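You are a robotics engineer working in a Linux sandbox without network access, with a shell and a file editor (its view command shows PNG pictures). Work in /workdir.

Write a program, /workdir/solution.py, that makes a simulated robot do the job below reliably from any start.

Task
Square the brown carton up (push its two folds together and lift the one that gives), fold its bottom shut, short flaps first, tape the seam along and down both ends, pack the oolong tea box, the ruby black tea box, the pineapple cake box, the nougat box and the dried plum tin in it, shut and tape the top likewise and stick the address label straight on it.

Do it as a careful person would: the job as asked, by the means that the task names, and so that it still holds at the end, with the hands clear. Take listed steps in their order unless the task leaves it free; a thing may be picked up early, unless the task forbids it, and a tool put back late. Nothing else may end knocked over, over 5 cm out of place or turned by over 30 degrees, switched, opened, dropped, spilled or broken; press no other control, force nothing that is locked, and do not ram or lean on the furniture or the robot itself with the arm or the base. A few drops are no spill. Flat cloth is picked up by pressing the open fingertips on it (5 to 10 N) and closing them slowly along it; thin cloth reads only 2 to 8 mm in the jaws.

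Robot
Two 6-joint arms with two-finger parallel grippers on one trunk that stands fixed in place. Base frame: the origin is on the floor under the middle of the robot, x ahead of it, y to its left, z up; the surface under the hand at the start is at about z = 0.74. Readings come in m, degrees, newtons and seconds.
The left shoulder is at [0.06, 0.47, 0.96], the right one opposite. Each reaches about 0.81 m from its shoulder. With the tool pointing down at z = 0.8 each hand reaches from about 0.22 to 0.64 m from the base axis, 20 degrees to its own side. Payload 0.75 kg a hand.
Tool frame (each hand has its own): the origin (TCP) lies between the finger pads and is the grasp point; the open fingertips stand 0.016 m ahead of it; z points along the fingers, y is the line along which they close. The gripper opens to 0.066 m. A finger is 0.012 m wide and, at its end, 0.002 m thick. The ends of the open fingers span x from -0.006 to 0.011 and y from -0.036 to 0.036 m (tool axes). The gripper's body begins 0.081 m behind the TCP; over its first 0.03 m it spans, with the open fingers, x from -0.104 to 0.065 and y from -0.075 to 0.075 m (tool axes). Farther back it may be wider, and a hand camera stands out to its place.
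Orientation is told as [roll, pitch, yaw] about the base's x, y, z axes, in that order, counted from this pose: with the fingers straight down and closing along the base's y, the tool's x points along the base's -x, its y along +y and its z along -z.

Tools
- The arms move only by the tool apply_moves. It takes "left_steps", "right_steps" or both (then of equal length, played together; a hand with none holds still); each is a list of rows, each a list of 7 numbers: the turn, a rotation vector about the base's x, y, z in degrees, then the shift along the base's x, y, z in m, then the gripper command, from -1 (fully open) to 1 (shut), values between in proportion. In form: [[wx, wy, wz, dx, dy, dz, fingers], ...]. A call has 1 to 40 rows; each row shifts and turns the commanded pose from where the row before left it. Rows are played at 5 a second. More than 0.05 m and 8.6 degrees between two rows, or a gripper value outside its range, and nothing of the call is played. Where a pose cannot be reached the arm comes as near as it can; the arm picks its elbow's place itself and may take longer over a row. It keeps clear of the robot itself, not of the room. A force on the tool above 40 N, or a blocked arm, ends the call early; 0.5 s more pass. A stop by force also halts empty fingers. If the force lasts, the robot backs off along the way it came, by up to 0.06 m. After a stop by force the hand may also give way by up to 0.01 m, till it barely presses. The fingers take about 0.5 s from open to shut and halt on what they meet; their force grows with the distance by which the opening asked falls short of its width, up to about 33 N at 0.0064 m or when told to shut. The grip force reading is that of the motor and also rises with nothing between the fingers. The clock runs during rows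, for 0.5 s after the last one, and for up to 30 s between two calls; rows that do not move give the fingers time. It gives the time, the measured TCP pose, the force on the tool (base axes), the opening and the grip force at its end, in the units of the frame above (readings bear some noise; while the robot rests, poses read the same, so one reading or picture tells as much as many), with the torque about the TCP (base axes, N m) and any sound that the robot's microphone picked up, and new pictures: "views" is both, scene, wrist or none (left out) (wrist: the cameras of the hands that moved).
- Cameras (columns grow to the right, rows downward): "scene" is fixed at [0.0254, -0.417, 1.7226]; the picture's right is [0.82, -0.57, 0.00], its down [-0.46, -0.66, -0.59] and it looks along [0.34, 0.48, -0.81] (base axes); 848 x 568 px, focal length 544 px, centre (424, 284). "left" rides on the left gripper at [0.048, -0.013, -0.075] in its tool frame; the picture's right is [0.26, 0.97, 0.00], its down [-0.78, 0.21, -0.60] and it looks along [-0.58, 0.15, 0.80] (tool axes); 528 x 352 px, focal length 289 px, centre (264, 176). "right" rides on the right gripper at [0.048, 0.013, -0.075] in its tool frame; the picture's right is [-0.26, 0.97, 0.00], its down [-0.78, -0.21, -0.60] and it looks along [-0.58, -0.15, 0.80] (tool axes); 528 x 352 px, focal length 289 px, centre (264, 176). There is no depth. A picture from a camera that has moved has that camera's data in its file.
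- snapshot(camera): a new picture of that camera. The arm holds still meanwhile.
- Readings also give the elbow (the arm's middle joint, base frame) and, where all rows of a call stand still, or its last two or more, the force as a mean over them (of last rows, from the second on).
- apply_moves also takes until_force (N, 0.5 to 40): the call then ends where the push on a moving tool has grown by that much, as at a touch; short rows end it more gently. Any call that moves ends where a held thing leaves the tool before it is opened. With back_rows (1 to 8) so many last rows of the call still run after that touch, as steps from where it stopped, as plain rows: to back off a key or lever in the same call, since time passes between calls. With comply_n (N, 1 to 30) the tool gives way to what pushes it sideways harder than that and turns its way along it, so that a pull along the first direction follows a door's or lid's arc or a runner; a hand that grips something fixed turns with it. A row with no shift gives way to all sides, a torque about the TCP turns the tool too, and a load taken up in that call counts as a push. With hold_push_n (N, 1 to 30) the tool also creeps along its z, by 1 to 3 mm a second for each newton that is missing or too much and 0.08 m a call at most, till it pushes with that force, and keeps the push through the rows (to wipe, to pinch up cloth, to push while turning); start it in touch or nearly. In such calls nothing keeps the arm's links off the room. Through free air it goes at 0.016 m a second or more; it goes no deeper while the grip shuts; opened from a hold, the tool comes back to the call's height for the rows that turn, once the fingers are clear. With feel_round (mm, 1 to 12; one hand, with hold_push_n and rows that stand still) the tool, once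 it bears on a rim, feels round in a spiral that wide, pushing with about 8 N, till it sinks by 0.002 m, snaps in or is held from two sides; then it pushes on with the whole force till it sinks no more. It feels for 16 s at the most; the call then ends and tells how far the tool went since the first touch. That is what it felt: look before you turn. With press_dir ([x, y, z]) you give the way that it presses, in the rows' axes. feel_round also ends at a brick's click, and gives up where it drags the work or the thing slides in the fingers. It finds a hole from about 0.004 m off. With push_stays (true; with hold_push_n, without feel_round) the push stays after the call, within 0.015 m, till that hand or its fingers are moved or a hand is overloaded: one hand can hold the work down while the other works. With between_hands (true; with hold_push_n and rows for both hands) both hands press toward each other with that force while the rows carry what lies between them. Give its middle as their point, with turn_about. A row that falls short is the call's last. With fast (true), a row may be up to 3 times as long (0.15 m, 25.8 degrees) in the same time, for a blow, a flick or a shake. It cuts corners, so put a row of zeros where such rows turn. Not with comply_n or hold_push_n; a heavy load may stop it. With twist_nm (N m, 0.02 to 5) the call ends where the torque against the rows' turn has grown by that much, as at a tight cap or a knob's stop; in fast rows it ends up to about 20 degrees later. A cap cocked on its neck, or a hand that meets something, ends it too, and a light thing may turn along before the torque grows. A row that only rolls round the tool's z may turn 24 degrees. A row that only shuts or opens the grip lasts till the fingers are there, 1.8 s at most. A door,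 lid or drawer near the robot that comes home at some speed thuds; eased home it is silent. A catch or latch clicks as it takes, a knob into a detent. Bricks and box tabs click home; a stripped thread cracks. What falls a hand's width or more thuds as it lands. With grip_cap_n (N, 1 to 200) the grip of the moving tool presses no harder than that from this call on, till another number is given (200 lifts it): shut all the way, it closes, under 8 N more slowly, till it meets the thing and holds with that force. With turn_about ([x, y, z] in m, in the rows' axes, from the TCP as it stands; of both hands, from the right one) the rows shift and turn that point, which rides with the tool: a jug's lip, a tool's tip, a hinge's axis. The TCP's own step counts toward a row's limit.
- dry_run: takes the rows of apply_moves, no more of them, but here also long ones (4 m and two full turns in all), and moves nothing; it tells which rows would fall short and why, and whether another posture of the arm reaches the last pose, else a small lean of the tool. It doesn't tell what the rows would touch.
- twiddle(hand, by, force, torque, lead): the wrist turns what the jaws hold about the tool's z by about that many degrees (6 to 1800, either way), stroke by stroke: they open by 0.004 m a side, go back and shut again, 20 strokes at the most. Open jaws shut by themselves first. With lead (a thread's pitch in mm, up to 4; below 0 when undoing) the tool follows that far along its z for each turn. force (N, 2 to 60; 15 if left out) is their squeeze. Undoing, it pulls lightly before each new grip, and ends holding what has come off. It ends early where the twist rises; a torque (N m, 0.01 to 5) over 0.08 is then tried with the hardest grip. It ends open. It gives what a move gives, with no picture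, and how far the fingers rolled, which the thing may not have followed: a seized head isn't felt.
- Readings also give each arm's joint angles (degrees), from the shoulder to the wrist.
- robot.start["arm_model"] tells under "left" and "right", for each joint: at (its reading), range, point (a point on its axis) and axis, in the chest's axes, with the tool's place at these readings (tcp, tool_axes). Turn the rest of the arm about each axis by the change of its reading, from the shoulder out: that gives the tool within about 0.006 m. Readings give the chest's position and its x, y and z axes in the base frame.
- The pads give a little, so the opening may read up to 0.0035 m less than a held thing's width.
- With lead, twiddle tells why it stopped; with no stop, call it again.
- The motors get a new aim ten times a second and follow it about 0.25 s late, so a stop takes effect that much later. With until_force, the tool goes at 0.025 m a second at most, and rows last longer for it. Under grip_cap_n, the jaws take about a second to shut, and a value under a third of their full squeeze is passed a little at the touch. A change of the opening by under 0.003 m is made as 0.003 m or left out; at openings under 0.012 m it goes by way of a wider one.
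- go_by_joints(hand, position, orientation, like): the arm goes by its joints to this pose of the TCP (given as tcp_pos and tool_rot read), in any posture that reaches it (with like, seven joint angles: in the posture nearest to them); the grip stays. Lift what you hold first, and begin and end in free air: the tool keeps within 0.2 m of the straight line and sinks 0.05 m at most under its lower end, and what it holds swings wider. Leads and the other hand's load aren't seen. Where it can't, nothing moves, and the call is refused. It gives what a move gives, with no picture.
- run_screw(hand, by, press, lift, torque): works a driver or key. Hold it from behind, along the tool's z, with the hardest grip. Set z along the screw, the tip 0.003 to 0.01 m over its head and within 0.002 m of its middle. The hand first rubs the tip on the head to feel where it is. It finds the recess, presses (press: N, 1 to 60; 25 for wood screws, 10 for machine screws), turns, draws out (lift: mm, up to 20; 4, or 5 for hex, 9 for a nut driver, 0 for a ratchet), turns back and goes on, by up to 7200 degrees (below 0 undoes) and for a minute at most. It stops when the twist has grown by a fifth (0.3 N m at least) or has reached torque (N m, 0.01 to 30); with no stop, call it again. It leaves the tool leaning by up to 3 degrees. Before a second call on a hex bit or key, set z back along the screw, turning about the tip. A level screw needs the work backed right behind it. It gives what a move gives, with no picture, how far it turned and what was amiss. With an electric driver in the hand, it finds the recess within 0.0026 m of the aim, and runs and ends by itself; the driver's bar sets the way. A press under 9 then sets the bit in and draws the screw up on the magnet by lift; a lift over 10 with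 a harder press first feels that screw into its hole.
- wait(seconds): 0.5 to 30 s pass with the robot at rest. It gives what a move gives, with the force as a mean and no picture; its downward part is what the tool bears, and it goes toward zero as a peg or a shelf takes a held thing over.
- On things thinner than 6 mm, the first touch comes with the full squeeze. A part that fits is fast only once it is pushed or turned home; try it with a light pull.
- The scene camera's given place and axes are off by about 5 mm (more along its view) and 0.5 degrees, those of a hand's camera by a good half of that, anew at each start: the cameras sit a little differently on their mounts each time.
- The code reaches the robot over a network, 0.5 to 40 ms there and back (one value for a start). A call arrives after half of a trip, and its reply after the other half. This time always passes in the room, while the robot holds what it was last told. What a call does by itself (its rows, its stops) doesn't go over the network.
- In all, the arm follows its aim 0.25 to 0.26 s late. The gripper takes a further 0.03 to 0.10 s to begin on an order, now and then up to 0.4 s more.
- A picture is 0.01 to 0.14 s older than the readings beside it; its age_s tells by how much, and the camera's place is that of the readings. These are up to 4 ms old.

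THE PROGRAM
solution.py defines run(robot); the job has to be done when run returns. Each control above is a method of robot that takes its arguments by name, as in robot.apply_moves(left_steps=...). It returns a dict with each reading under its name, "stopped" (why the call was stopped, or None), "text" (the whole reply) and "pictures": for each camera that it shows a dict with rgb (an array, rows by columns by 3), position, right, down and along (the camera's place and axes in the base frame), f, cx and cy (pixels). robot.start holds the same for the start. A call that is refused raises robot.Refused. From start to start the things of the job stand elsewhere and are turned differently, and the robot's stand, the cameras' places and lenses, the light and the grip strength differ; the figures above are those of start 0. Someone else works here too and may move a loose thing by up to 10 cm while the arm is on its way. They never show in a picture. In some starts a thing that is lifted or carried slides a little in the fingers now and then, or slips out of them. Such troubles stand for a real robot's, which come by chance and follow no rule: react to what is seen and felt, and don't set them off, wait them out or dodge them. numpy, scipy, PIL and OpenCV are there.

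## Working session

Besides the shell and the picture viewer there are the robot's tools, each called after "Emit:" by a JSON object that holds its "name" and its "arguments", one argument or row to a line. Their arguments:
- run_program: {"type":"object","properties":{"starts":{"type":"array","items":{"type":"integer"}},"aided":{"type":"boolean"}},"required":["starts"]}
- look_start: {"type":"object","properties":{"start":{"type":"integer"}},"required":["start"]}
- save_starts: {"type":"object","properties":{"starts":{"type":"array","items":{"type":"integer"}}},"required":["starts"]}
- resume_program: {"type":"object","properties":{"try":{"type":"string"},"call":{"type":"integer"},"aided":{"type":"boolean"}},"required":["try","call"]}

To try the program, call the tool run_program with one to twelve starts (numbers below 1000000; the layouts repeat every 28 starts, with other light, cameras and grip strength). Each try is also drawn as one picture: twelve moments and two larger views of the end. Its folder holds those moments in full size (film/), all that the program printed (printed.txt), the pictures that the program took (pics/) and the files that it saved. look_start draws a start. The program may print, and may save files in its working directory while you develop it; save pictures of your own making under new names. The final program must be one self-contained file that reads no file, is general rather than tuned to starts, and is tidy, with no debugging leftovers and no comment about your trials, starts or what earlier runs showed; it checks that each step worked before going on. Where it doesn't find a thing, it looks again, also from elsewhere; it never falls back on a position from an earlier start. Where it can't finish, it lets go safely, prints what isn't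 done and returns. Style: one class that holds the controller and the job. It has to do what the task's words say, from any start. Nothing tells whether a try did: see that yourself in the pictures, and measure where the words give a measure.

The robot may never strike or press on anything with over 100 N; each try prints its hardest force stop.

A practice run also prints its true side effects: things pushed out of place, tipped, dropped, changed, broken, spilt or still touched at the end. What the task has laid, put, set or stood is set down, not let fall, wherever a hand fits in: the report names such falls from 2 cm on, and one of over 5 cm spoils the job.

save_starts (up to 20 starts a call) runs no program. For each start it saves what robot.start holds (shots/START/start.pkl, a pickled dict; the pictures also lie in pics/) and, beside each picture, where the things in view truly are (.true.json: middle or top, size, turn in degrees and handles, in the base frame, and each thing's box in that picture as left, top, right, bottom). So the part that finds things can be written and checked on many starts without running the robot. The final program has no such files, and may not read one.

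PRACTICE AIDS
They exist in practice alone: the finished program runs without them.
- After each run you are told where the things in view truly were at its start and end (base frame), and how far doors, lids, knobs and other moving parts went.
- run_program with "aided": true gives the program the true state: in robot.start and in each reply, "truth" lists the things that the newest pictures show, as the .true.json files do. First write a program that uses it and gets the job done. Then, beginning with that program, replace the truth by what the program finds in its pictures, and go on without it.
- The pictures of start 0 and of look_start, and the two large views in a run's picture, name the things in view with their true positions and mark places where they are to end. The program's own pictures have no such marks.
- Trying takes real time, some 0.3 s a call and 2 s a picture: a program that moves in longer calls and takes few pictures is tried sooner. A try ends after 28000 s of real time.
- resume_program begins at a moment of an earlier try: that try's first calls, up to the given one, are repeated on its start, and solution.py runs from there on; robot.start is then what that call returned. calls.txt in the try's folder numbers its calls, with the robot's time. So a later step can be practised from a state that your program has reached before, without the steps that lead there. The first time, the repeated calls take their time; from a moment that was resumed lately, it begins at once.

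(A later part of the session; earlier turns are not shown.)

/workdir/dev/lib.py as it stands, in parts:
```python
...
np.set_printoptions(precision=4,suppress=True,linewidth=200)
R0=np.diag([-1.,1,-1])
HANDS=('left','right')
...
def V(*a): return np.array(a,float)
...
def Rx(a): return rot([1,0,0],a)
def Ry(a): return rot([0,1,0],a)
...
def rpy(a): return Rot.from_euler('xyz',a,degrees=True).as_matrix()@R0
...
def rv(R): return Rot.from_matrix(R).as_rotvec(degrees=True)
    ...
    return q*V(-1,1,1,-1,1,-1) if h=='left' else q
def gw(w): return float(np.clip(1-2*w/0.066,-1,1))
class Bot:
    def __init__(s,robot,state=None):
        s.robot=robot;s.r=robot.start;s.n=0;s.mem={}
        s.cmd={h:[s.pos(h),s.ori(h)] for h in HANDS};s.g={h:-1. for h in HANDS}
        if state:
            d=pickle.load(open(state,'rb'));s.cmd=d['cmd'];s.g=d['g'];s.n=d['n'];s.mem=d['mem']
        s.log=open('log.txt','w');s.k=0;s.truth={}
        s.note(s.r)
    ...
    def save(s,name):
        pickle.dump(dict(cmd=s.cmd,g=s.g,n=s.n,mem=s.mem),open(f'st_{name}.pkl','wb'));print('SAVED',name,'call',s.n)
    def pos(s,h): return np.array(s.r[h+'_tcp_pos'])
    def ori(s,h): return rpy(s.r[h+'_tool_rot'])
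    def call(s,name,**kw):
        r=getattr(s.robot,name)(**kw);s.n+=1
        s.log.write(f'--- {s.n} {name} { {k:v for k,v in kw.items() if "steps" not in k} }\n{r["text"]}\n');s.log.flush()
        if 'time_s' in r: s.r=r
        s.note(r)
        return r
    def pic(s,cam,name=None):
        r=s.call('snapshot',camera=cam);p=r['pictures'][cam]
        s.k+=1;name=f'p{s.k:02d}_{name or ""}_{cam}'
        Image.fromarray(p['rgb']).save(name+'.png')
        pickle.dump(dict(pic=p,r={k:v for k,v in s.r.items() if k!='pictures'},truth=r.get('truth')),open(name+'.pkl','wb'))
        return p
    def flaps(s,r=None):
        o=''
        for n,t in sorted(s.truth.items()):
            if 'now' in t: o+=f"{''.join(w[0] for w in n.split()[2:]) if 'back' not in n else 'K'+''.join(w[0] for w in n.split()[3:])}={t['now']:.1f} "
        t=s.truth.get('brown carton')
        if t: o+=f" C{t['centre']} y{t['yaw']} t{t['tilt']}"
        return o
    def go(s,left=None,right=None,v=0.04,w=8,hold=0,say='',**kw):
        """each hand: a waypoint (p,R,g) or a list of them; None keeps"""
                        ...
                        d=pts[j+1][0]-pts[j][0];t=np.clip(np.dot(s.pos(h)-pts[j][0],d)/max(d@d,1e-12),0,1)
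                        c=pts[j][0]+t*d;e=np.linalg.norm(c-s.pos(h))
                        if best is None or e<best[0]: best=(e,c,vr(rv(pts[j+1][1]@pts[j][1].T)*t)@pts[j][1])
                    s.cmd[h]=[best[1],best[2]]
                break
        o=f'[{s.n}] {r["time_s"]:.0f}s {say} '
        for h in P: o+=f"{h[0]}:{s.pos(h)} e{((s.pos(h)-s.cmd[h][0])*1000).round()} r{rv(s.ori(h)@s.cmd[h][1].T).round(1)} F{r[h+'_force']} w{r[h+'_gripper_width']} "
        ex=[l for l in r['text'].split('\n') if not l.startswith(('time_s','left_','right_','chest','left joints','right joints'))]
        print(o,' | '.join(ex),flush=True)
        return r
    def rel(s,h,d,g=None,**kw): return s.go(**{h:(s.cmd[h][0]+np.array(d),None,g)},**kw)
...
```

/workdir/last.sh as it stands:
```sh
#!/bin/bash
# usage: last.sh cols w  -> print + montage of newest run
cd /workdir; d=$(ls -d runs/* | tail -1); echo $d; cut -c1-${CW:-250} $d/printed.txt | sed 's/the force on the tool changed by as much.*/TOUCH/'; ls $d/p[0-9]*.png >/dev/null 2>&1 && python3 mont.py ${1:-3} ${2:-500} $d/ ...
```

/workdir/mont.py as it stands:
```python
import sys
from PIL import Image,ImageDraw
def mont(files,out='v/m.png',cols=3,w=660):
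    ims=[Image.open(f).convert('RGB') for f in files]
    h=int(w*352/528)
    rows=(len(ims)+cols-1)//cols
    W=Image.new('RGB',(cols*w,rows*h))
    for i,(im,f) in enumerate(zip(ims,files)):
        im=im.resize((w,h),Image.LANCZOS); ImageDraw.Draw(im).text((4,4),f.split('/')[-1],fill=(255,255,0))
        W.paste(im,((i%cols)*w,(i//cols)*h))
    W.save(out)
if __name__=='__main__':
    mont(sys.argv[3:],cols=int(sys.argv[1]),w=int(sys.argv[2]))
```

View /workdir/v/m.png

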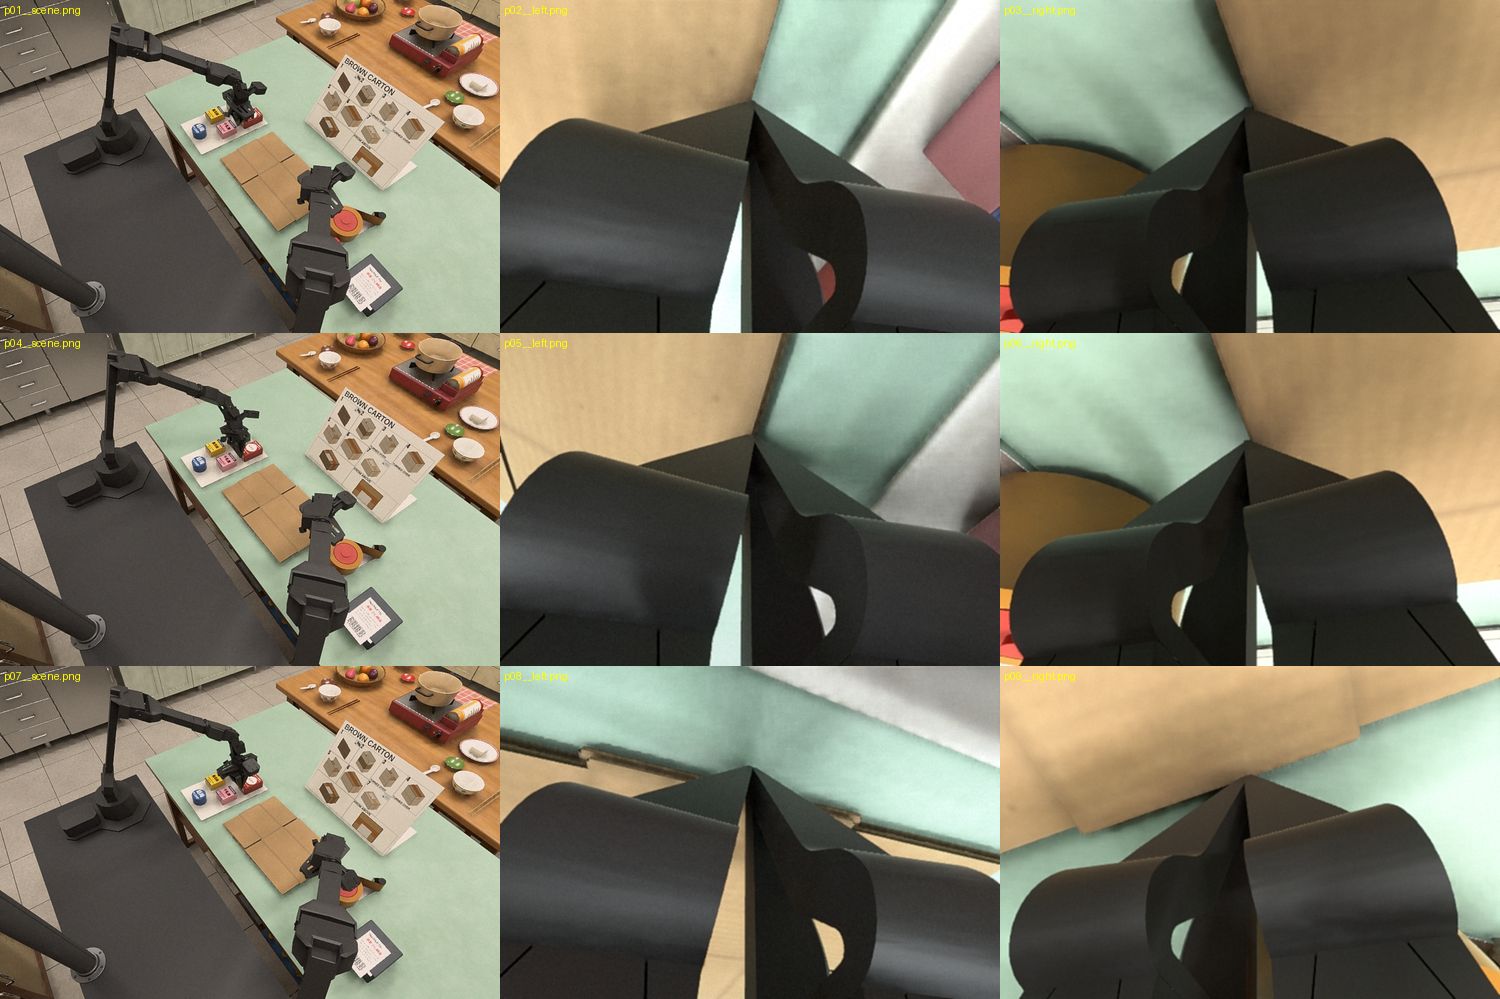

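```bash
cd /workdir; python3 - <<'EOF'
s=open('dev/lib.py').read()
s=s.replace("R0=np.diag","""_out=[]
def print(*a,**k):
    if not _out: _out.append(open('out.txt','w'))
    _out[0].write(' '.join(map(str,a))+'\\n');_out[0].flush()
R0=np.diag""",1)
s=s.replace("""        print(o,' | '.join(ex),flush=True)""","""        s.hist.append(dict(n=s.n,cmd={h:list(s.cmd[h]) for h in HANDS},r={k:v for k,v in r.items() if k not in('pictures','truth','text')}));pickle.dump(s.hist,open('hist.pkl','wb'))
        ex=[l for l in ex if not l.startswith('stops so far')]
        if say is not None or ex: print(o,' | '.join(ex).replace('the force on the tool changed by as much as was asked; the commanded pose now lies on the row\\'s line, as far along as the tool got','TOUCH'))""")
s=s.replace("s.k=0;s.truth={}","s.k=0;s.truth={};s.hist=[]")
s=s.replace("say='',","say=None,")
s=s.replace("""o+=f"{h[0]}:{s.pos(h)} e{((s.pos(h)-s.cmd[h][0])*1000).round()} r{rv(s.ori(h)@s.cmd[h][1].T).round(1)} F{r[h+'_force']} w{r[h+'_gripper_width']} \"""","""o+=f"{h[0]}:{I(s.pos(h)*1000)} e{I((s.pos(h)-s.cmd[h][0])*1000)} r{I(rv(s.ori(h)@s.cmd[h][1].T))} F{I(r[h+'_force'])} w{r[h+'_gripper_width']*1000:.0f} \"""")
s=s.replace("def gw(w)","def I(a): return '('+','.join(str(int(round(x))) for x in a)+')'\ndef gw(w)")
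s=s.replace("    def flaps(s,r=None):\n        o=''","    def see(s,cam='scene',tag=''):\n        s.truth={};s.call('snapshot',camera=cam);print('   ',tag,s.flaps())\n    def flaps(s,r=None):\n        o=''")
open('dev/lib.py','w').write(s)
EOF
sed -i 's/\$d\/printed.txt/$d\/out.txt $d\/printed.txt/' last.sh
cat > solution.py <<'EOF'
import sys; sys.path.insert(0,'/workdir/dev')
from lib import *
def run(robot):
    b=Bot(robot)
    for (al,ar) in ((-35,0),):
        RL=Rx(al)@rpy([0,0,0]);RR=Ry(-10)@Rx(ar)@rpy([0,0,0])
        b.go(right=([0.46,-0.125,0.86],RR,1),left=([0.46,0.285,0.86],RL,1))
        b.see();c=b.truth['brown carton']['centre']
        x=c[0]-0.01;yL=c[1]+0.11;yR=c[1]-0.26
        b.go(right=([x,yR-0.015,0.775],RR),left=([x,yL+0.022,0.775],RL),hold=2)
        b.rel('right',[0,0,-0.04],until_force=5,v=0.005)
        b.rel('left',[0,0,-0.04],until_force=5,v=0.005)
        zr=b.pos('right')[2];zl=b.pos('left')[2]
        b.go(right=([x,yR+0.008,zr],RR),left=([x,yL-0.004,zl-0.006],RL),hold=1,v=0.005,say='')
        b.pic('left');b.pic('right')
        b.save('a')
        b.go(right=([x-0.01,yR+0.025,zr],RR),left=([x-0.005,yL-0.02,zl-0.008],RL),hold=1,v=0.005,say='')
        b.see()
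        for k in range(5):
            b.rel('right',[0,0.003,0.012],v=0.004,say='');b.see()
        b.pic('left');b.pic('right');b.pic('scene')
EOF
```

```text
(no output)
```

Emit:
{"name": "run_program", "arguments": {
  "starts": [0],
  "aided": true
}}

```text
start 0: the program ran to its end; ended at 18 s after 23 calls; force stops 0; side effects: parcel left is still touched; parcel back is still touched; picture: runs/007_start0/film.png
truly, at the start (base frame, m): brown carton middle [0.47, 0.155, 0.742], turned -90.0 degrees; oolong tea box middle [0.555, 0.452, 0.766], turned -92.0 degrees; brown carton inside top [0.425, 0.155, 0.818], turned -90.0 degrees; ruby black tea box middle [0.551, 0.358, 0.766], turned -92.0 degrees; pineapple cake box middle [0.442, 0.456, 0.764], turned -92.0 degrees; nougat box middle [0.438, 0.362, 0.764], turned -92.0 degrees; dried plum tin middle [0.343, 0.413, 0.766], turned -92.0 degrees; address label middle [0.419, -0.387, 0.815], turned -91.0 degrees; label feeder middle [0.445, -0.388, 0.777], turned -91.0 degrees; white parts board middle [0.455, 0.409, 0.743], turned -92.0 degrees; brown carton left bottom flap middle [0.385, 0.19, 0.748], turned to 0.0 degrees (shut 90.0, open 0.0); brown carton front bottom flap middle [0.381, 0.155, 0.742], turned to 0.0 degrees (shut 90.0, open 0.0); brown carton left wall middle [0.47, 0.19, 0.748], turned to 2.0 degrees (shut 90.0, open 0.0); red tape gun middle [0.492, -0.218, 0.769], turned 3.0 degrees; brown carton left top flap middle [0.555, 0.19, 0.748], turned to 0.0 degrees (shut 90.0, open 0.0); brown carton front top flap middle [0.559, 0.155, 0.742], turned to 0.0 degrees (shut 90.0, open 0.0)
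truly, at the end (base frame, m): brown carton middle [0.478, 0.153, 0.75], turned -90.0 degrees; oolong tea box middle [0.555, 0.451, 0.766], turned -92.0 degrees; brown carton inside top [0.433, 0.159, 0.827], turned -90.0 degrees; ruby black tea box middle [0.551, 0.357, 0.766], turned -92.0 degrees; pineapple cake box middle [0.442, 0.456, 0.764], turned -92.0 degrees; nougat box middle [0.442, 0.346, 0.764], turned -92.0 degrees; dried plum tin middle [0.343, 0.412, 0.766], turned -92.0 degrees; address label middle [0.419, -0.387, 0.815], turned -91.0 degrees; brown carton left wall middle [0.478, 0.188, 0.754], turned to 2.0 degrees (shut 90.0, open 0.0); brown carton left bottom flap middle [0.393, 0.189, 0.754], turned to 0.0 degrees (shut 90.0, open 0.0); brown carton right bottom flap middle [0.391, -0.031, 0.767], turned to -0.0 degrees (shut 90.0, open 0.0); brown carton back wall middle [0.477, 0.004, 0.77], turned to 178.0 degrees (shut 90.0, open 0.0); red tape gun middle [0.492, -0.218, 0.769], turned 3.0 degrees; brown carton left top flap middle [0.563, 0.188, 0.754], turned to 0.0 degrees (shut 90.0, open 0.0); white parts board middle [0.455, 0.408, 0.743], turned -92.0 degrees; brown carton back bottom flap middle [0.388, 0.005, 0.77], turned to 0.0 degrees (shut 90.0, open 0.0)
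truly, parts that move: brown carton left bottom flap turns from 90 (shut) to 0 (open) degrees: 0 at the start, 0 to 0 on the way, 0 at the end; brown carton front bottom flap turns from 90 (shut) to 0 (open) degrees: 0 at the start, 0 to 0 on the way, 0 at the end; brown carton left wall turns from 90 (shut) to 0 (open) degrees: 2 at the start, 2 to 2.1 on the way, 2 at the end; brown carton left top flap turns from 90 (shut) to 0 (open) degrees: 0 at the start, 0 to 0 on the way, 0 at the end; brown carton front top flap turns from 90 (shut) to 0 (open) degrees: 0 at the start, 0 to 0 on the way, 0 at the end; brown carton back wall turns from 90 (shut) to 0 (open) degrees: 178 at the start, 178 to 178 on the way, 178 at the end; brown carton back bottom flap turns from 90 (shut) to 0 (open) degrees: 0 at the start, 0 to 0 on the way, 0 at the end; brown carton right bottom flap turns from 90 (shut) to 0 (open) degrees: -0 at the start, -0 to -0 on the way, -0 at the end
```

```bash
/workdir/last.sh 3 500
```

```text
runs/007_start0
     Kbf=0.0 Kw=178.0 fbf=0.0 lbf=0.0 ltf=0.0 lw=2.0  C[0.47, 0.155, 0.742] y-90.0 t0
[4] 6s None r:(460,-122,757) e(0,-2,0) r(0,0,0) F(-1,0,6) w0  stopped in row 7 (right hand): TOUCH
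[5] 8s None l:(458,288,760) e(-1,1,0) r(0,-1,0) F(1,-1,5) w0  stopped in row 7 (left hand): TOUCH
[6] 10s  l:(461,270,762) e(1,9,8) r(0,-1,1) F(-7,10,11) w0 r:(464,-106,762) e(4,-8,5) r(-1,-1,0) F(-6,-12,4) w0  
SAVED a call 8
[9] 11s  l:(465,269,762) e(10,24,10) r(0,-2,2) F(-5,24,19) w0 r:(467,-107,762) e(17,-27,5) r(-2,-1,-1) F(-7,-23,8) w0  
     Kbf=0.0 Kw=178.0 lbf=0.0 ltf=0.0 lw=2.1 rbf=-0.0  C[0.475, 0.153, 0.742] y-90.0 t0
[11] 13s  r:(465,-108,763) e(15,-31,-7) r(-3,0,-1) F(-3,-21,1) w0  
     Kbf=0.0 Kw=178.0 fbf=0.0 lbf=0.0 ltf=0.0 lw=2.0  C[0.476, 0.152, 0.742] y-91.0 t0
[13] 14s  r:(464,-108,768) e(14,-33,-14) r(-4,0,-2) F(-3,-20,0) w0  
     Kbf=0.0 Kw=178.0 fbf=0.0 lbf=0.0 ltf=0.0 lw=2.0  C[0.476, 0.152, 0.743] y-91.0 t1
[15] 15s  r:(467,-107,776) e(17,-36,-17) r(-4,0,-2) F(-3,-25,0) w0  
     Kbf=0.0 Kw=178.0 fbf=0.0 lbf=0.0 ltf=0.0 lw=2.0  C[0.477, 0.152, 0.746] y-91.0 t2
[17] 17s  r:(467,-106,781) e(17,-38,-24) r(-5,1,-2) F(-2,-21,-1) w0  
     Kbf=0.0 Kw=178.0 lbf=0.0 ltf=0.0 lw=2.0 rbf=-0.0  C[0.477, 0.152, 0.747] y-91.0 t3
[19] 18s  r:(469,-105,790) e(19,-40,-27) r(-5,1,-2) F(-1,-24,-2) w0  
     Kbf=0.0 Kw=178.0 lbf=0.0 ltf=0.0 lw=2.0 rbf=-0.0  C[0.478, 0.153, 0.75] y-90.0 t4
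```

```bash
cd /workdir; cat > solution.py <<'EOF'
import sys; sys.path.insert(0,'/workdir/dev')
from lib import *
def run(robot):
    b=Bot(robot)
    b.go(left=([0.33,0.25,0.88],rpy([0,-10,0]),-1))
    b.go(left=([0.335,0.26,0.765],rpy([0,-15,0]),-1));b.pic('left','near')
    b.go(left=([0.335,0.26,0.86],rpy([0,-15,0]),-1))
    b.go(left=([0.40,0.27,0.83],rpy([0,0,-90]),-1))
    b.go(left=([0.40,0.262,0.775],rpy([0,0,-90]),-1));b.pic('left','fold')
    b.go(left=([0.40,0.262,0.86],rpy([0,0,-90]),-1))
    b.go(left=([0.36,0.115,0.82],rpy([0,0,0]),-1),right=([0.45,-0.125,0.86],rpy([10,-10,0]),1))
    b.go(left=([0.35,0.115,0.78],rpy([0,0,0]),-1));b.pic('left','slot')
    RL=rpy([-22,0,0])
    tip=V(0,-0.034,0.016)
    b.go(left=(V(0.37,0.115,0.775)-RL@V(0,0.034,0.016),RL,-1),say='');b.pic('left','slot')
    b.save('a')
    b.rel('left',[0,0,-0.04],until_force=6,v=0.005);b.pic('left','slot');b.see()
    b.go(right=([0.45,-0.125,0.775],))
    b.rel('right',[0,0,-0.04],until_force=5,v=0.005)
    b.rel('left',[0,0,-0.005])
    b.go(right=([0.45,-0.095,0.755],),v=0.005,say='')
    for k in range(5):
        b.rel('right',[0,0.003,0.012],v=0.004,say='');b.see()
    b.pic('left');b.pic('right');b.pic('scene')
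EOF
```

```text
(no output)
```

Emit:
{"name": "run_program", "arguments": {
  "starts": [0],
  "aided": true
}}

```text
start 0: the program ran to its end; ended at 29 s after 33 calls; force stops 0; side effects: parcel back bottom is still touched; picture: runs/008_start0/film.png
truly, at the start (base frame, m): brown carton middle [0.47, 0.155, 0.742], turned -90.0 degrees; oolong tea box middle [0.555, 0.452, 0.766], turned -92.0 degrees; brown carton inside top [0.425, 0.155, 0.818], turned -90.0 degrees; ruby black tea box middle [0.551, 0.358, 0.766], turned -92.0 degrees; pineapple cake box middle [0.442, 0.456, 0.764], turned -92.0 degrees; nougat box middle [0.438, 0.362, 0.764], turned -92.0 degrees; dried plum tin middle [0.343, 0.413, 0.766], turned -92.0 degrees; address label middle [0.419, -0.387, 0.815], turned -91.0 degrees; label feeder middle [0.445, -0.388, 0.777], turned -91.0 degrees; white parts board middle [0.455, 0.409, 0.743], turned -92.0 degrees; brown carton left bottom flap middle [0.385, 0.19, 0.748], turned to 0.0 degrees (shut 90.0, open 0.0); brown carton front bottom flap middle [0.381, 0.155, 0.742], turned to 0.0 degrees (shut 90.0, open 0.0); brown carton left wall middle [0.47, 0.19, 0.748], turned to 2.0 degrees (shut 90.0, open 0.0); red tape gun middle [0.492, -0.218, 0.769], turned 3.0 degrees; brown carton left top flap middle [0.555, 0.19, 0.748], turned to 0.0 degrees (shut 90.0, open 0.0); brown carton front top flap middle [0.559, 0.155, 0.742], turned to 0.0 degrees (shut 90.0, open 0.0)
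truly, at the end (base frame, m): brown carton middle [0.468, 0.159, 0.742], turned -89.0 degrees; oolong tea box middle [0.555, 0.452, 0.766], turned -92.0 degrees; ruby black tea box middle [0.551, 0.358, 0.766], turned -92.0 degrees; pineapple cake box middle [0.442, 0.456, 0.764], turned -92.0 degrees; nougat box middle [0.438, 0.362, 0.764], turned -92.0 degrees; dried plum tin middle [0.343, 0.413, 0.766], turned -92.0 degrees; address label middle [0.419, -0.387, 0.815], turned -91.0 degrees; brown carton back bottom flap middle [0.381, 0.008, 0.751], turned to 0.5 degrees (shut 90.0, open 0.0); brown carton front bottom flap middle [0.379, 0.158, 0.742], turned to 0.4 degrees (shut 90.0, open 0.0); brown carton back wall middle [0.47, 0.009, 0.751], turned to 178.0 degrees (shut 90.0, open 0.0); brown carton left bottom flap middle [0.383, 0.193, 0.748], turned to -0.0 degrees (shut 90.0, open 0.0); red tape gun middle [0.492, -0.218, 0.769], turned 3.0 degrees; brown carton left wall middle [0.468, 0.194, 0.748], turned to 2.0 degrees (shut 90.0, open 0.0); brown carton back top flap middle [0.559, 0.01, 0.751], turned to 0.0 degrees (shut 90.0, open 0.0); brown carton front top flap middle [0.557, 0.16, 0.742], turned to 0.0 degrees (shut 90.0, open 0.0); brown carton left top flap middle [0.553, 0.195, 0.748], turned to 0.0 degrees (shut 90.0, open 0.0)
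truly, parts that move: brown carton left bottom flap turns from 90 (shut) to 0 (open) degrees: 0 at the start, 0 to 0 on the way, -0 at the end; brown carton front bottom flap turns from 90 (shut) to 0 (open) degrees: 0 at the start, 0 to 0.4 on the way, 0.4 at the end; brown carton left wall turns from 90 (shut) to 0 (open) degrees: 2 at the start, 2 to 2 on the way, 2 at the end; brown carton left top flap turns from 90 (shut) to 0 (open) degrees: 0 at the start, 0 to 0 on the way, 0 at the end; brown carton front top flap turns from 90 (shut) to 0 (open) degrees: 0 at the start, 0 to 0 on the way, 0 at the end; brown carton back bottom flap turns from 90 (shut) to 0 (open) degrees: 0 at the start, 0 to 0.8 on the way, 0.5 at the end; brown carton back wall turns from 90 (shut) to 0 (open) degrees: 178 at the start, 178 to 178 on the way, 178 at the end; brown carton back top flap turns from 90 (shut) to 0 (open) degrees: 0 at the start, 0 to 0 on the way, 0 at the end
```

```bash
/workdir/last.sh 3 600
```

```text
runs/008_start0
[12] 14s  l:(366,91,785) e(-4,2,-17) r(2,1,0) F(4,-4,-2) w66  
SAVED a call 13
[14] 16s None l:(371,86,780) e(1,-3,0) r(0,-1,1) F(0,-2,2) w66  stopped in row 7 (left hand): TOUCH
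     Kbf=0.5 Ktf=0.0 Kw=178.0 fbf=0.0 ftf=0.0 lbf=0.0 ltf=0.0 lw=2.0  C[0.471, 0.154, 0.742] y-90.0 t0
[18] 19s None r:(450,-129,757) e(0,-4,0) r(-1,0,0) F(-3,-2,1) w0  stopped in row 7 (right hand): TOUCH
[20] 22s  r:(454,-105,759) e(4,-10,4) r(-1,0,-1) F(-4,-7,3) w0  
[21] 23s  r:(451,-104,761) e(1,-12,-6) r(-1,0,-1) F(-2,-7,-1) w0  
     Kbf=0.8 Ktf=0.0 Kw=178.0 fbf=0.4 ftf=0.0 lbf=0.0 ltf=0.0 lw=2.0  C[0.468, 0.158, 0.743] y-89.0 t0
[23] 24s  r:(449,-102,765) e(-1,-13,-14) r(-2,1,0) F(-1,-4,-4) w0  
     Kbf=0.5 Ktf=0.0 Kw=178.0 fbf=0.4 ftf=0.0 lbf=-0.0 ltf=0.0 lw=2.0  C[0.468, 0.158, 0.742] y-90.0 t0
[25] 26s  r:(445,-95,775) e(-5,-9,-16) r(-2,1,0) F(0,-1,-3) w0  
     Kbf=0.6 Ktf=0.0 Kw=178.0 fbf=0.4 ftf=0.0 lbf=-0.0 ltf=0.0 lw=2.0  C[0.468, 0.159, 0.742] y-89.0 t0
[27] 27s  r:(446,-92,786) e(-5,-9,-17) r(-2,1,0) F(0,-1,-3) w0  
     Kbf=0.5 Ktf=0.0 Kw=178.0 fbf=0.4 ftf=0.0 lbf=-0.0 ltf=0.0 lw=2.0  C[0.468, 0.159, 0.742] y-89.0 t0
[29] 28s  r:(447,-88,796) e(-3,-8,-19) r(-2,1,0) F(0,-1,-3) w0  
     Kbf=0.5 Ktf=0.0 Kw=178.0 fbf=0.4 ftf=0.0 lbf=-0.0 ltf=0.0 lw=2.0  C[0.468, 0.159, 0.742] y-89.0 t0
```

View /workdir/v/m.png

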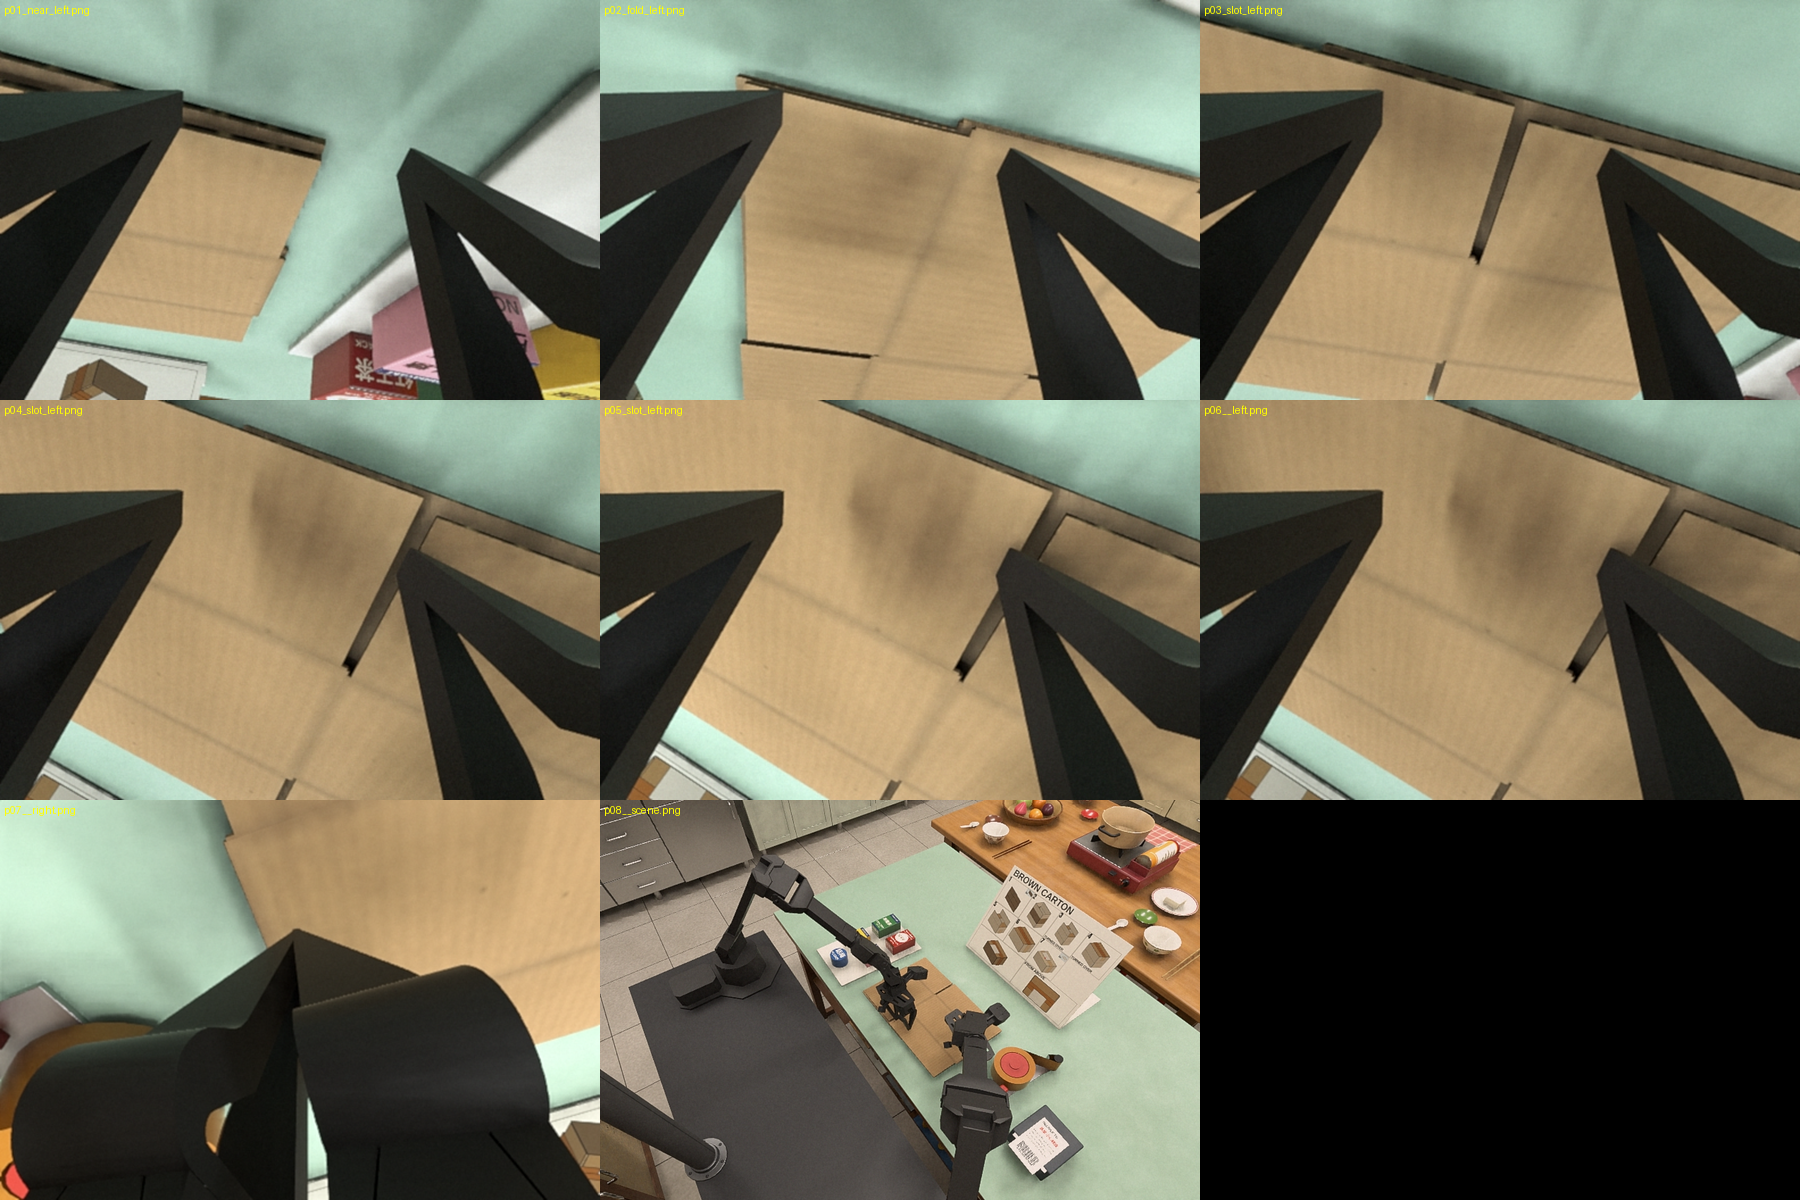

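```bash
cd /workdir; cat > solution.py <<'EOF'
import sys; sys.path.insert(0,'/workdir/dev')
from lib import *
def run(robot):
    b=Bot(robot,'/workdir/runs/008_start0/st_a.pkl')
    b.rel('left',[0,0.006,0])
    b.rel('left',[0,0,-0.045],until_force=6,v=0.005);b.pic('left','slot');b.see()
    b.go(right=([0.45,-0.125,0.775],))
    b.rel('right',[0,0,-0.04],until_force=5,v=0.005)
    b.rel('left',[0,0,-0.007],say='')
    b.go(right=([0.45,-0.092,0.755],),v=0.005,say='')
    for k in range(6):
        b.rel('right',[0,0.003+0.001*k,0.012],v=0.004,say='');b.see()
    b.pic('left');b.pic('right');b.pic('scene')
    b.save('b')
EOF
```

```text
(no output)
```

Emit:
{"name": "resume_program", "arguments": {
  "try": "008_start0",
  "call": 13,
  "aided": true
}}

```text
start 0: the program ran to its end; ended at 31 s after 23 calls; force stops 0; side effects: parcel back bottom is still touched; parcel left bottom is still touched; picture: runs/009_start0/film.png
truly, at the start (base frame, m): brown carton middle [0.47, 0.155, 0.742], turned -90.0 degrees; oolong tea box middle [0.555, 0.452, 0.766], turned -92.0 degrees; brown carton inside top [0.425, 0.155, 0.818], turned -90.0 degrees; ruby black tea box middle [0.551, 0.358, 0.766], turned -92.0 degrees; pineapple cake box middle [0.442, 0.456, 0.764], turned -92.0 degrees; nougat box middle [0.438, 0.362, 0.764], turned -92.0 degrees; dried plum tin middle [0.343, 0.413, 0.766], turned -92.0 degrees; address label middle [0.419, -0.387, 0.815], turned -91.0 degrees; label feeder middle [0.445, -0.388, 0.777], turned -91.0 degrees; white parts board middle [0.455, 0.409, 0.743], turned -92.0 degrees; brown carton left bottom flap middle [0.385, 0.19, 0.748], turned to 0.0 degrees (shut 90.0, open 0.0); brown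 carton front bottom flap middle [0.381, 0.155, 0.742], turned to 0.0 degrees (shut 90.0, open 0.0); brown carton left wall middle [0.47, 0.19, 0.748], turned to 2.0 degrees (shut 90.0, open 0.0); red tape gun middle [0.492, -0.218, 0.769], turned 3.0 degrees; brown carton left top flap middle [0.555, 0.19, 0.748], turned to 0.0 degrees (shut 90.0, open 0.0); brown carton front top flap middle [0.559, 0.155, 0.742], turned to 0.0 degrees (shut 90.0, open 0.0)
truly, at the end (base frame, m): brown carton middle [0.468, 0.163, 0.742], turned -88.0 degrees; oolong tea box middle [0.555, 0.452, 0.766], turned -92.0 degrees; ruby black tea box middle [0.551, 0.358, 0.766], turned -92.0 degrees; pineapple cake box middle [0.442, 0.456, 0.764], turned -92.0 degrees; nougat box middle [0.438, 0.362, 0.764], turned -92.0 degrees; dried plum tin middle [0.343, 0.413, 0.766], turned -92.0 degrees; address label middle [0.419, -0.387, 0.815], turned -91.0 degrees; brown carton front bottom flap middle [0.379, 0.16, 0.742], turned to -0.0 degrees (shut 90.0, open 0.0); brown carton back bottom flap middle [0.384, 0.01, 0.751], turned to -0.2 degrees (shut 90.0, open 0.0); brown carton back wall middle [0.473, 0.013, 0.751], turned to 178.0 degrees (shut 90.0, open 0.0); brown carton left bottom flap middle [0.382, 0.195, 0.748], turned to 0.4 degrees (shut 90.0, open 0.0); brown carton left wall middle [0.467, 0.198, 0.748], turned to 2.0 degrees (shut 90.0, open 0.0); brown carton back top flap middle [0.562, 0.016, 0.751], turned to 0.0 degrees (shut 90.0, open 0.0); red tape gun middle [0.492, -0.218, 0.769], turned 3.0 degrees; brown carton front top flap middle [0.557, 0.166, 0.742], turned to 0.0 degrees (shut 90.0, open 0.0); brown carton left top flap middle [0.552, 0.201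, 0.748], turned to 0.0 degrees (shut 90.0, open 0.0)
truly, parts that move: brown carton left bottom flap turns from 90 (shut) to 0 (open) degrees: 0 at the start, 0 to 0.4 on the way, 0.4 at the end; brown carton front bottom flap turns from 90 (shut) to 0 (open) degrees: 0 at the start, 0 to 0 on the way, -0 at the end; brown carton left wall turns from 90 (shut) to 0 (open) degrees: 2 at the start, 2 to 2 on the way, 2 at the end; brown carton left top flap turns from 90 (shut) to 0 (open) degrees: 0 at the start, 0 to 0 on the way, 0 at the end; brown carton front top flap turns from 90 (shut) to 0 (open) degrees: 0 at the start, 0 to 0 on the way, 0 at the end; brown carton back bottom flap turns from 90 (shut) to 0 (open) degrees: 0 at the start, -0.2 to 0 on the way, -0.2 at the end; brown carton back wall turns from 90 (shut) to 0 (open) degrees: 178 at the start, 178 to 178 on the way, 178 at the end; brown carton back top flap turns from 90 (shut) to 0 (open) degrees: 0 at the start, 0 to 0 on the way, 0 at the end
```

```bash
/workdir/last.sh 2 600
```

```text
runs/009_start0
[15] 17s None l:(370,92,776) e(0,-3,0) r(0,-1,0) F(3,-3,3) w66  stopped in row 8 (left hand): TOUCH
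     Kbf=0.0 Ktf=0.0 Kw=178.0 fbf=-0.0 ftf=0.0 lbf=0.4 ltf=0.0 lw=2.0  C[0.47, 0.155, 0.742] y-90.0 t0
[19] 20s None r:(453,-126,757) e(3,-1,2) r(0,-1,0) F(-1,-2,5) w0  stopped in row 8 (right hand): TOUCH
[20] 21s  l:(370,91,776) e(1,-4,7) r(-1,-1,0) F(-2,0,2) w66  
[21] 23s  r:(459,-101,760) e(9,-9,5) r(0,-1,-1) F(-3,-8,3) w0  
[22] 24s  r:(457,-100,763) e(7,-11,-4) r(-1,0,-1) F(-2,-6,0) w0  
     Kbf=-0.0 Ktf=0.0 Kw=178.0 fbf=-0.0 ftf=0.0 lbf=0.4 ltf=0.0 lw=2.0  C[0.469, 0.16, 0.742] y-89.0 t0
[24] 26s  r:(455,-99,766) e(5,-14,-13) r(-2,0,-1) F(1,-5,-2) w0  
     Kbf=-0.1 Ktf=0.0 Kw=178.0 fbf=-0.0 ftf=0.0 lbf=0.4 ltf=0.0 lw=2.0  C[0.468, 0.161, 0.742] y-89.0 t0
[26] 27s  r:(450,-87,775) e(0,-7,-16) r(-1,0,0) F(0,-1,-3) w0  
     Kbf=-0.2 Ktf=0.0 Kw=178.0 fbf=-0.0 ftf=0.0 lbf=0.4 ltf=0.0 lw=2.0  C[0.468, 0.163, 0.742] y-88.0 t0
[28] 28s  r:(451,-80,786) e(1,-6,-17) r(-1,0,0) F(-1,0,-3) w0  
     Kbf=-0.2 Ktf=0.0 Kw=178.0 fbf=-0.0 ftf=0.0 lbf=0.4 ltf=0.0 lw=2.0  C[0.468, 0.163, 0.742] y-88.0 t0
[30] 30s  r:(450,-73,798) e(0,-6,-17) r(-2,1,0) F(1,-1,-3) w0  
     Kbf=-0.2 Ktf=0.0 Kw=178.0 fbf=-0.0 ftf=0.0 lbf=0.4 ltf=0.0 lw=2.0  C[0.468, 0.163, 0.742] y-88.0 t0
[32] 31s  r:(453,-64,812) e(3,-5,-15) r(-1,0,0) F(-1,-2,-2) w0  
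     Kbf=-0.2 Ktf=0.0 Kw=178.0 fbf=-0.0 ftf=0.0 lbf=0.4 ltf=0.0 lw=2.0  C[0.468, 0.163, 0.742] y-88.0 t0
SAVED b call 36
```

View /workdir/v/m.png

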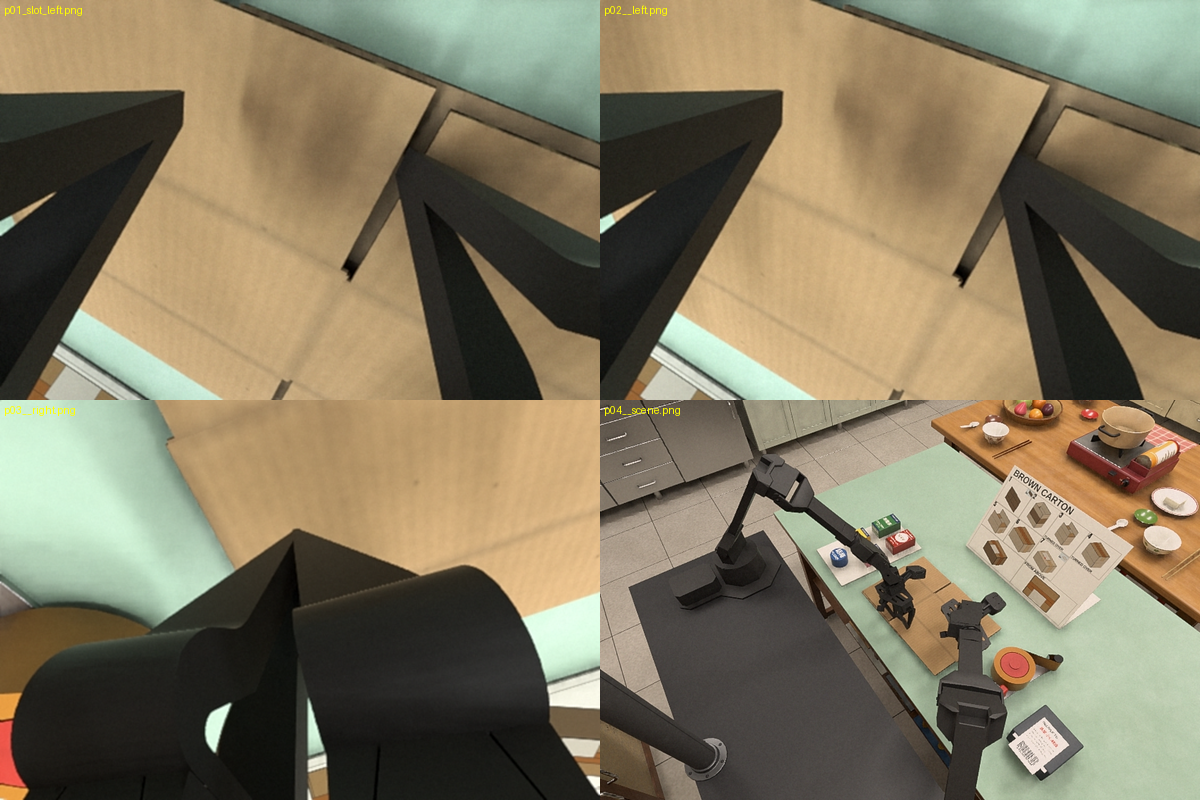

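```bash
cd /workdir; cat > solution.py <<'EOF'
import sys; sys.path.insert(0,'/workdir/dev')
from lib import *
def run(robot):
    b=Bot(robot)
    for (al,ar,dz) in ((-25,0,0),(-25,22,0.005),(-25,22,0.008)):
        RL=Rx(al)@rpy([0,0,0]);RR=Ry(-10)@Rx(ar)@rpy([0,0,0])
        b.go(right=([0.45,-0.125,0.83],RR,1),left=([0.45,0.285,0.83],RL,1))
        b.see();c=b.truth['brown carton']['centre']
        x=c[0]-0.015;yL=c[1]+0.11;yR=c[1]-0.26
        b.go(right=([x,yR-0.018,0.775],RR),left=([x,yL+0.018,0.775],RL),hold=2)
        b.rel('right',[0,0,-0.04],until_force=4,v=0.005)
        b.rel('left',[0,0,-0.04],until_force=4,v=0.005)
        zr=b.pos('right')[2];zl=b.pos('left')[2]
        b.go(right=([x,yR+0.002,zr+dz],RR),left=([x,yL-0.004,zl-0.007],RL),hold=1,v=0.005,say='')
        b.go(right=([x-0.015,yR+0.028,zr+dz],RR),left=([x-0.008,yL-0.026,zl-0.01],RL),hold=1,v=0.005,say='')
        b.see()
        for k in range(3):
            b.rel('right',[0,0.002,0.014],v=0.004,say='');b.see()
            if b.truth['brown carton left wall']['now']>4: b.save('open');b.pic('scene');return
        b.go(right=([x,yR+0.02,zr+dz],RR),v=0.01)
        b.go(right=([x,yR-0.02,zr+0.01],RR),left=([x,yL+0.02,zl+0.01],RL),v=0.01)
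EOF
```

```text
(no output)
```

Emit:
{"name": "run_program", "arguments": {
  "starts": [0],
  "aided": true
}}

```text
start 0: the program ran to its end; ended at 16 s after 15 calls; force stops 0; side effects: parcel is still touched; parcel back is still touched; parcel left is still touched; picture: runs/010_start0/film.png
truly, at the start (base frame, m): brown carton middle [0.47, 0.155, 0.742], turned -90.0 degrees; oolong tea box middle [0.555, 0.452, 0.766], turned -92.0 degrees; brown carton inside top [0.425, 0.155, 0.818], turned -90.0 degrees; ruby black tea box middle [0.551, 0.358, 0.766], turned -92.0 degrees; pineapple cake box middle [0.442, 0.456, 0.764], turned -92.0 degrees; nougat box middle [0.438, 0.362, 0.764], turned -92.0 degrees; dried plum tin middle [0.343, 0.413, 0.766], turned -92.0 degrees; address label middle [0.419, -0.387, 0.815], turned -91.0 degrees; label feeder middle [0.445, -0.388, 0.777], turned -91.0 degrees; white parts board middle [0.455, 0.409, 0.743], turned -92.0 degrees; brown carton left bottom flap middle [0.385, 0.19, 0.748], turned to 0.0 degrees (shut 90.0, open 0.0); brown carton front bottom flap middle [0.381, 0.155, 0.742], turned to 0.0 degrees (shut 90.0, open 0.0); brown carton left wall middle [0.47, 0.19, 0.748], turned to 2.0 degrees (shut 90.0, open 0.0); red tape gun middle [0.492, -0.218, 0.769], turned 3.0 degrees; brown carton left top flap middle [0.555, 0.19, 0.748], turned to 0.0 degrees (shut 90.0, open 0.0); brown carton front top flap middle [0.559, 0.155, 0.742], turned to 0.0 degrees (shut 90.0, open 0.0)
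truly, at the end (base frame, m): brown carton middle [0.474, 0.149, 0.742], turned -91.0 degrees; oolong tea box middle [0.555, 0.452, 0.766], turned -92.0 degrees; brown carton inside top [0.429, 0.15, 0.819], turned -91.0 degrees; ruby black tea box middle [0.551, 0.358, 0.766], turned -92.0 degrees; pineapple cake box middle [0.442, 0.456, 0.764], turned -92.0 degrees; nougat box middle [0.438, 0.362, 0.764], turned -92.0 degrees; dried plum tin middle [0.343, 0.413, 0.766], turned -92.0 degrees; address label middle [0.419, -0.387, 0.815], turned -91.0 degrees; brown carton left wall middle [0.474, 0.185, 0.755], turned to 6.8 degrees (shut 90.0, open 0.0); brown carton left bottom flap middle [0.389, 0.187, 0.755], turned to 0.0 degrees (shut 90.0, open 0.0); brown carton right bottom flap middle [0.385, -0.034, 0.751], turned to -0.0 degrees (shut 90.0, open 0.0); brown carton back wall middle [0.47, 0.0, 0.764], turned to 173.2 degrees (shut 90.0, open 0.0); red tape gun middle [0.492, -0.218, 0.769], turned 3.0 degrees; brown carton left top flap middle [0.559, 0.183, 0.754], turned to 0.0 degrees (shut 90.0, open 0.0); brown carton back bottom flap middle [0.382, 0.002, 0.764], turned to 0.0 degrees (shut 90.0, open 0.0); brown carton front bottom flap middle [0.385, 0.151, 0.742], turned to 0.0 degrees (shut 90.0, open 0.0)
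truly, parts that move: brown carton left bottom flap turns from 90 (shut) to 0 (open) degrees: 0 at the start, 0 to 0 on the way, 0 at the end; brown carton front bottom flap turns from 90 (shut) to 0 (open) degrees: 0 at the start, 0 to 0 on the way, 0 at the end; brown carton left wall turns from 90 (shut) to 0 (open) degrees: 2 at the start, 2 to 6.8 on the way, 6.8 at the end; brown carton left top flap turns from 90 (shut) to 0 (open) degrees: 0 at the start, 0 to 0 on the way, 0 at the end; brown carton front top flap turns from 90 (shut) to 0 (open) degrees: 0 at the start, 0 to 0 on the way, 0 at the end; brown carton back wall turns from 90 (shut) to 0 (open) degrees: 178 at the start, 173.2 to 178 on the way, 173.2 at the end; brown carton back bottom flap turns from 90 (shut) to 0 (open) degrees: 0 at the start, 0 to 0 on the way, 0 at the end; brown carton right bottom flap turns from 90 (shut) to 0 (open) degrees: -0 at the start, -0 to -0 on the way, -0 at the end
```

```bash
/workdir/last.sh 2 600 | sed 's/K[bt]f=[-0-9.]* //g; s/[flr][bt]f=[-0-9.]* //g'
```

```text
runs/010_start0
     Kw=178.0 lw=2.0  C[0.47, 0.155, 0.742] y-90.0 t0
[4] 6s None r:(452,-125,757) e(-3,-2,0) r(-1,0,0) F(0,0,0) w0  stopped in row 6 (right hand): TOUCH
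[5] 8s None l:(450,284,756) e(-5,1,0) r(0,0,0) F(1,1,5) w0  stopped in row 7 (left hand): TOUCH
[6] 10s  l:(452,268,756) e(-3,7,7) r(0,0,0) F(-8,8,9) w0 r:(453,-108,762) e(-2,-5,5) r(-1,0,0) F(-6,-8,3) w0  
[7] 12s  l:(456,266,756) e(9,27,10) r(0,-1,2) F(-5,27,22) w0 r:(455,-109,762) e(15,-32,5) r(-3,0,-2) F(-7,-28,11) w0  
     Kw=178.0 lw=2.0  C[0.474, 0.15, 0.742] y-91.0 t0
[9] 13s  r:(453,-109,763) e(13,-34,-8) r(-4,0,-2) F(-4,-25,0) w0  
     Kw=178.0 lw=2.0  C[0.474, 0.149, 0.742] y-91.0 t0
[11] 14s  r:(451,-110,766) e(11,-36,-19) r(-5,1,-2) F(-2,-22,-2) w0  
     Kw=176.5 lw=3.5  C[0.473, 0.149, 0.742] y-91.0 t0
[13] 16s  r:(452,-109,775) e(12,-38,-24) r(-6,1,-2) F(-2,-24,-1) w0  
     Kw=173.2 lw=6.8  C[0.474, 0.149, 0.742] y-91.0 t0
SAVED open call 14
```

```bash
cd /workdir; cat > solution.py <<'EOF'
import sys; sys.path.insert(0,'/workdir/dev')
from lib import *
def run(robot):
    b=Bot(robot,'/workdir/runs/010_start0/st_open.pkl')
    yv=0.041
    def tgt(a,r,pre):
        t=np.radians(a);R=Ry(-10)@Rx(r)@R0
        tip=V(0.45,yv-0.15*np.cos(t),0.7435+0.15*np.sin(t))+V(0,-0.003,-0.006)+0.01*min(a/60,1)*V(0,np.cos(t),-np.sin(t))
        return tip-0.016*R[:,2]+pre,R
    for a,r,pre,lp in ((15,8,V(0,.022,.02),.008),(25,18,V(0,.012,.018),.008),(40,30,V(0,.008,.015),.004),(55,42,V(0,.006,.01),0),(70,55,V(0,.005,.005),0),(90,65,V(0,.005,0),0),(105,70,V(0,.005,0),0),(120,70,V(0,.005,0),0)):
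        p,R=tgt(a,r,pre)
        b.go(right=(p,R),left=(b.cmd['left'][0]+V(0,lp,0),),v=0.008,say=f'a{a}');b.see()
        if a in(40,90,120): b.pic('scene')
        if a==90: b.save('s90')
    b.save('s120')
    for a in (100,80,60,40):
        p,R=tgt(a,70,V(0,0,0));p[2]=max(p[2],0.86)
        b.go(right=(p,R),v=0.008,say=f'back{a}');b.see()
    b.pic('scene')
    b.call('wait',seconds=10);b.see()
EOF
cat >> dev/lib.py <<'EOF'
EOF
```

```text
(no output)
```

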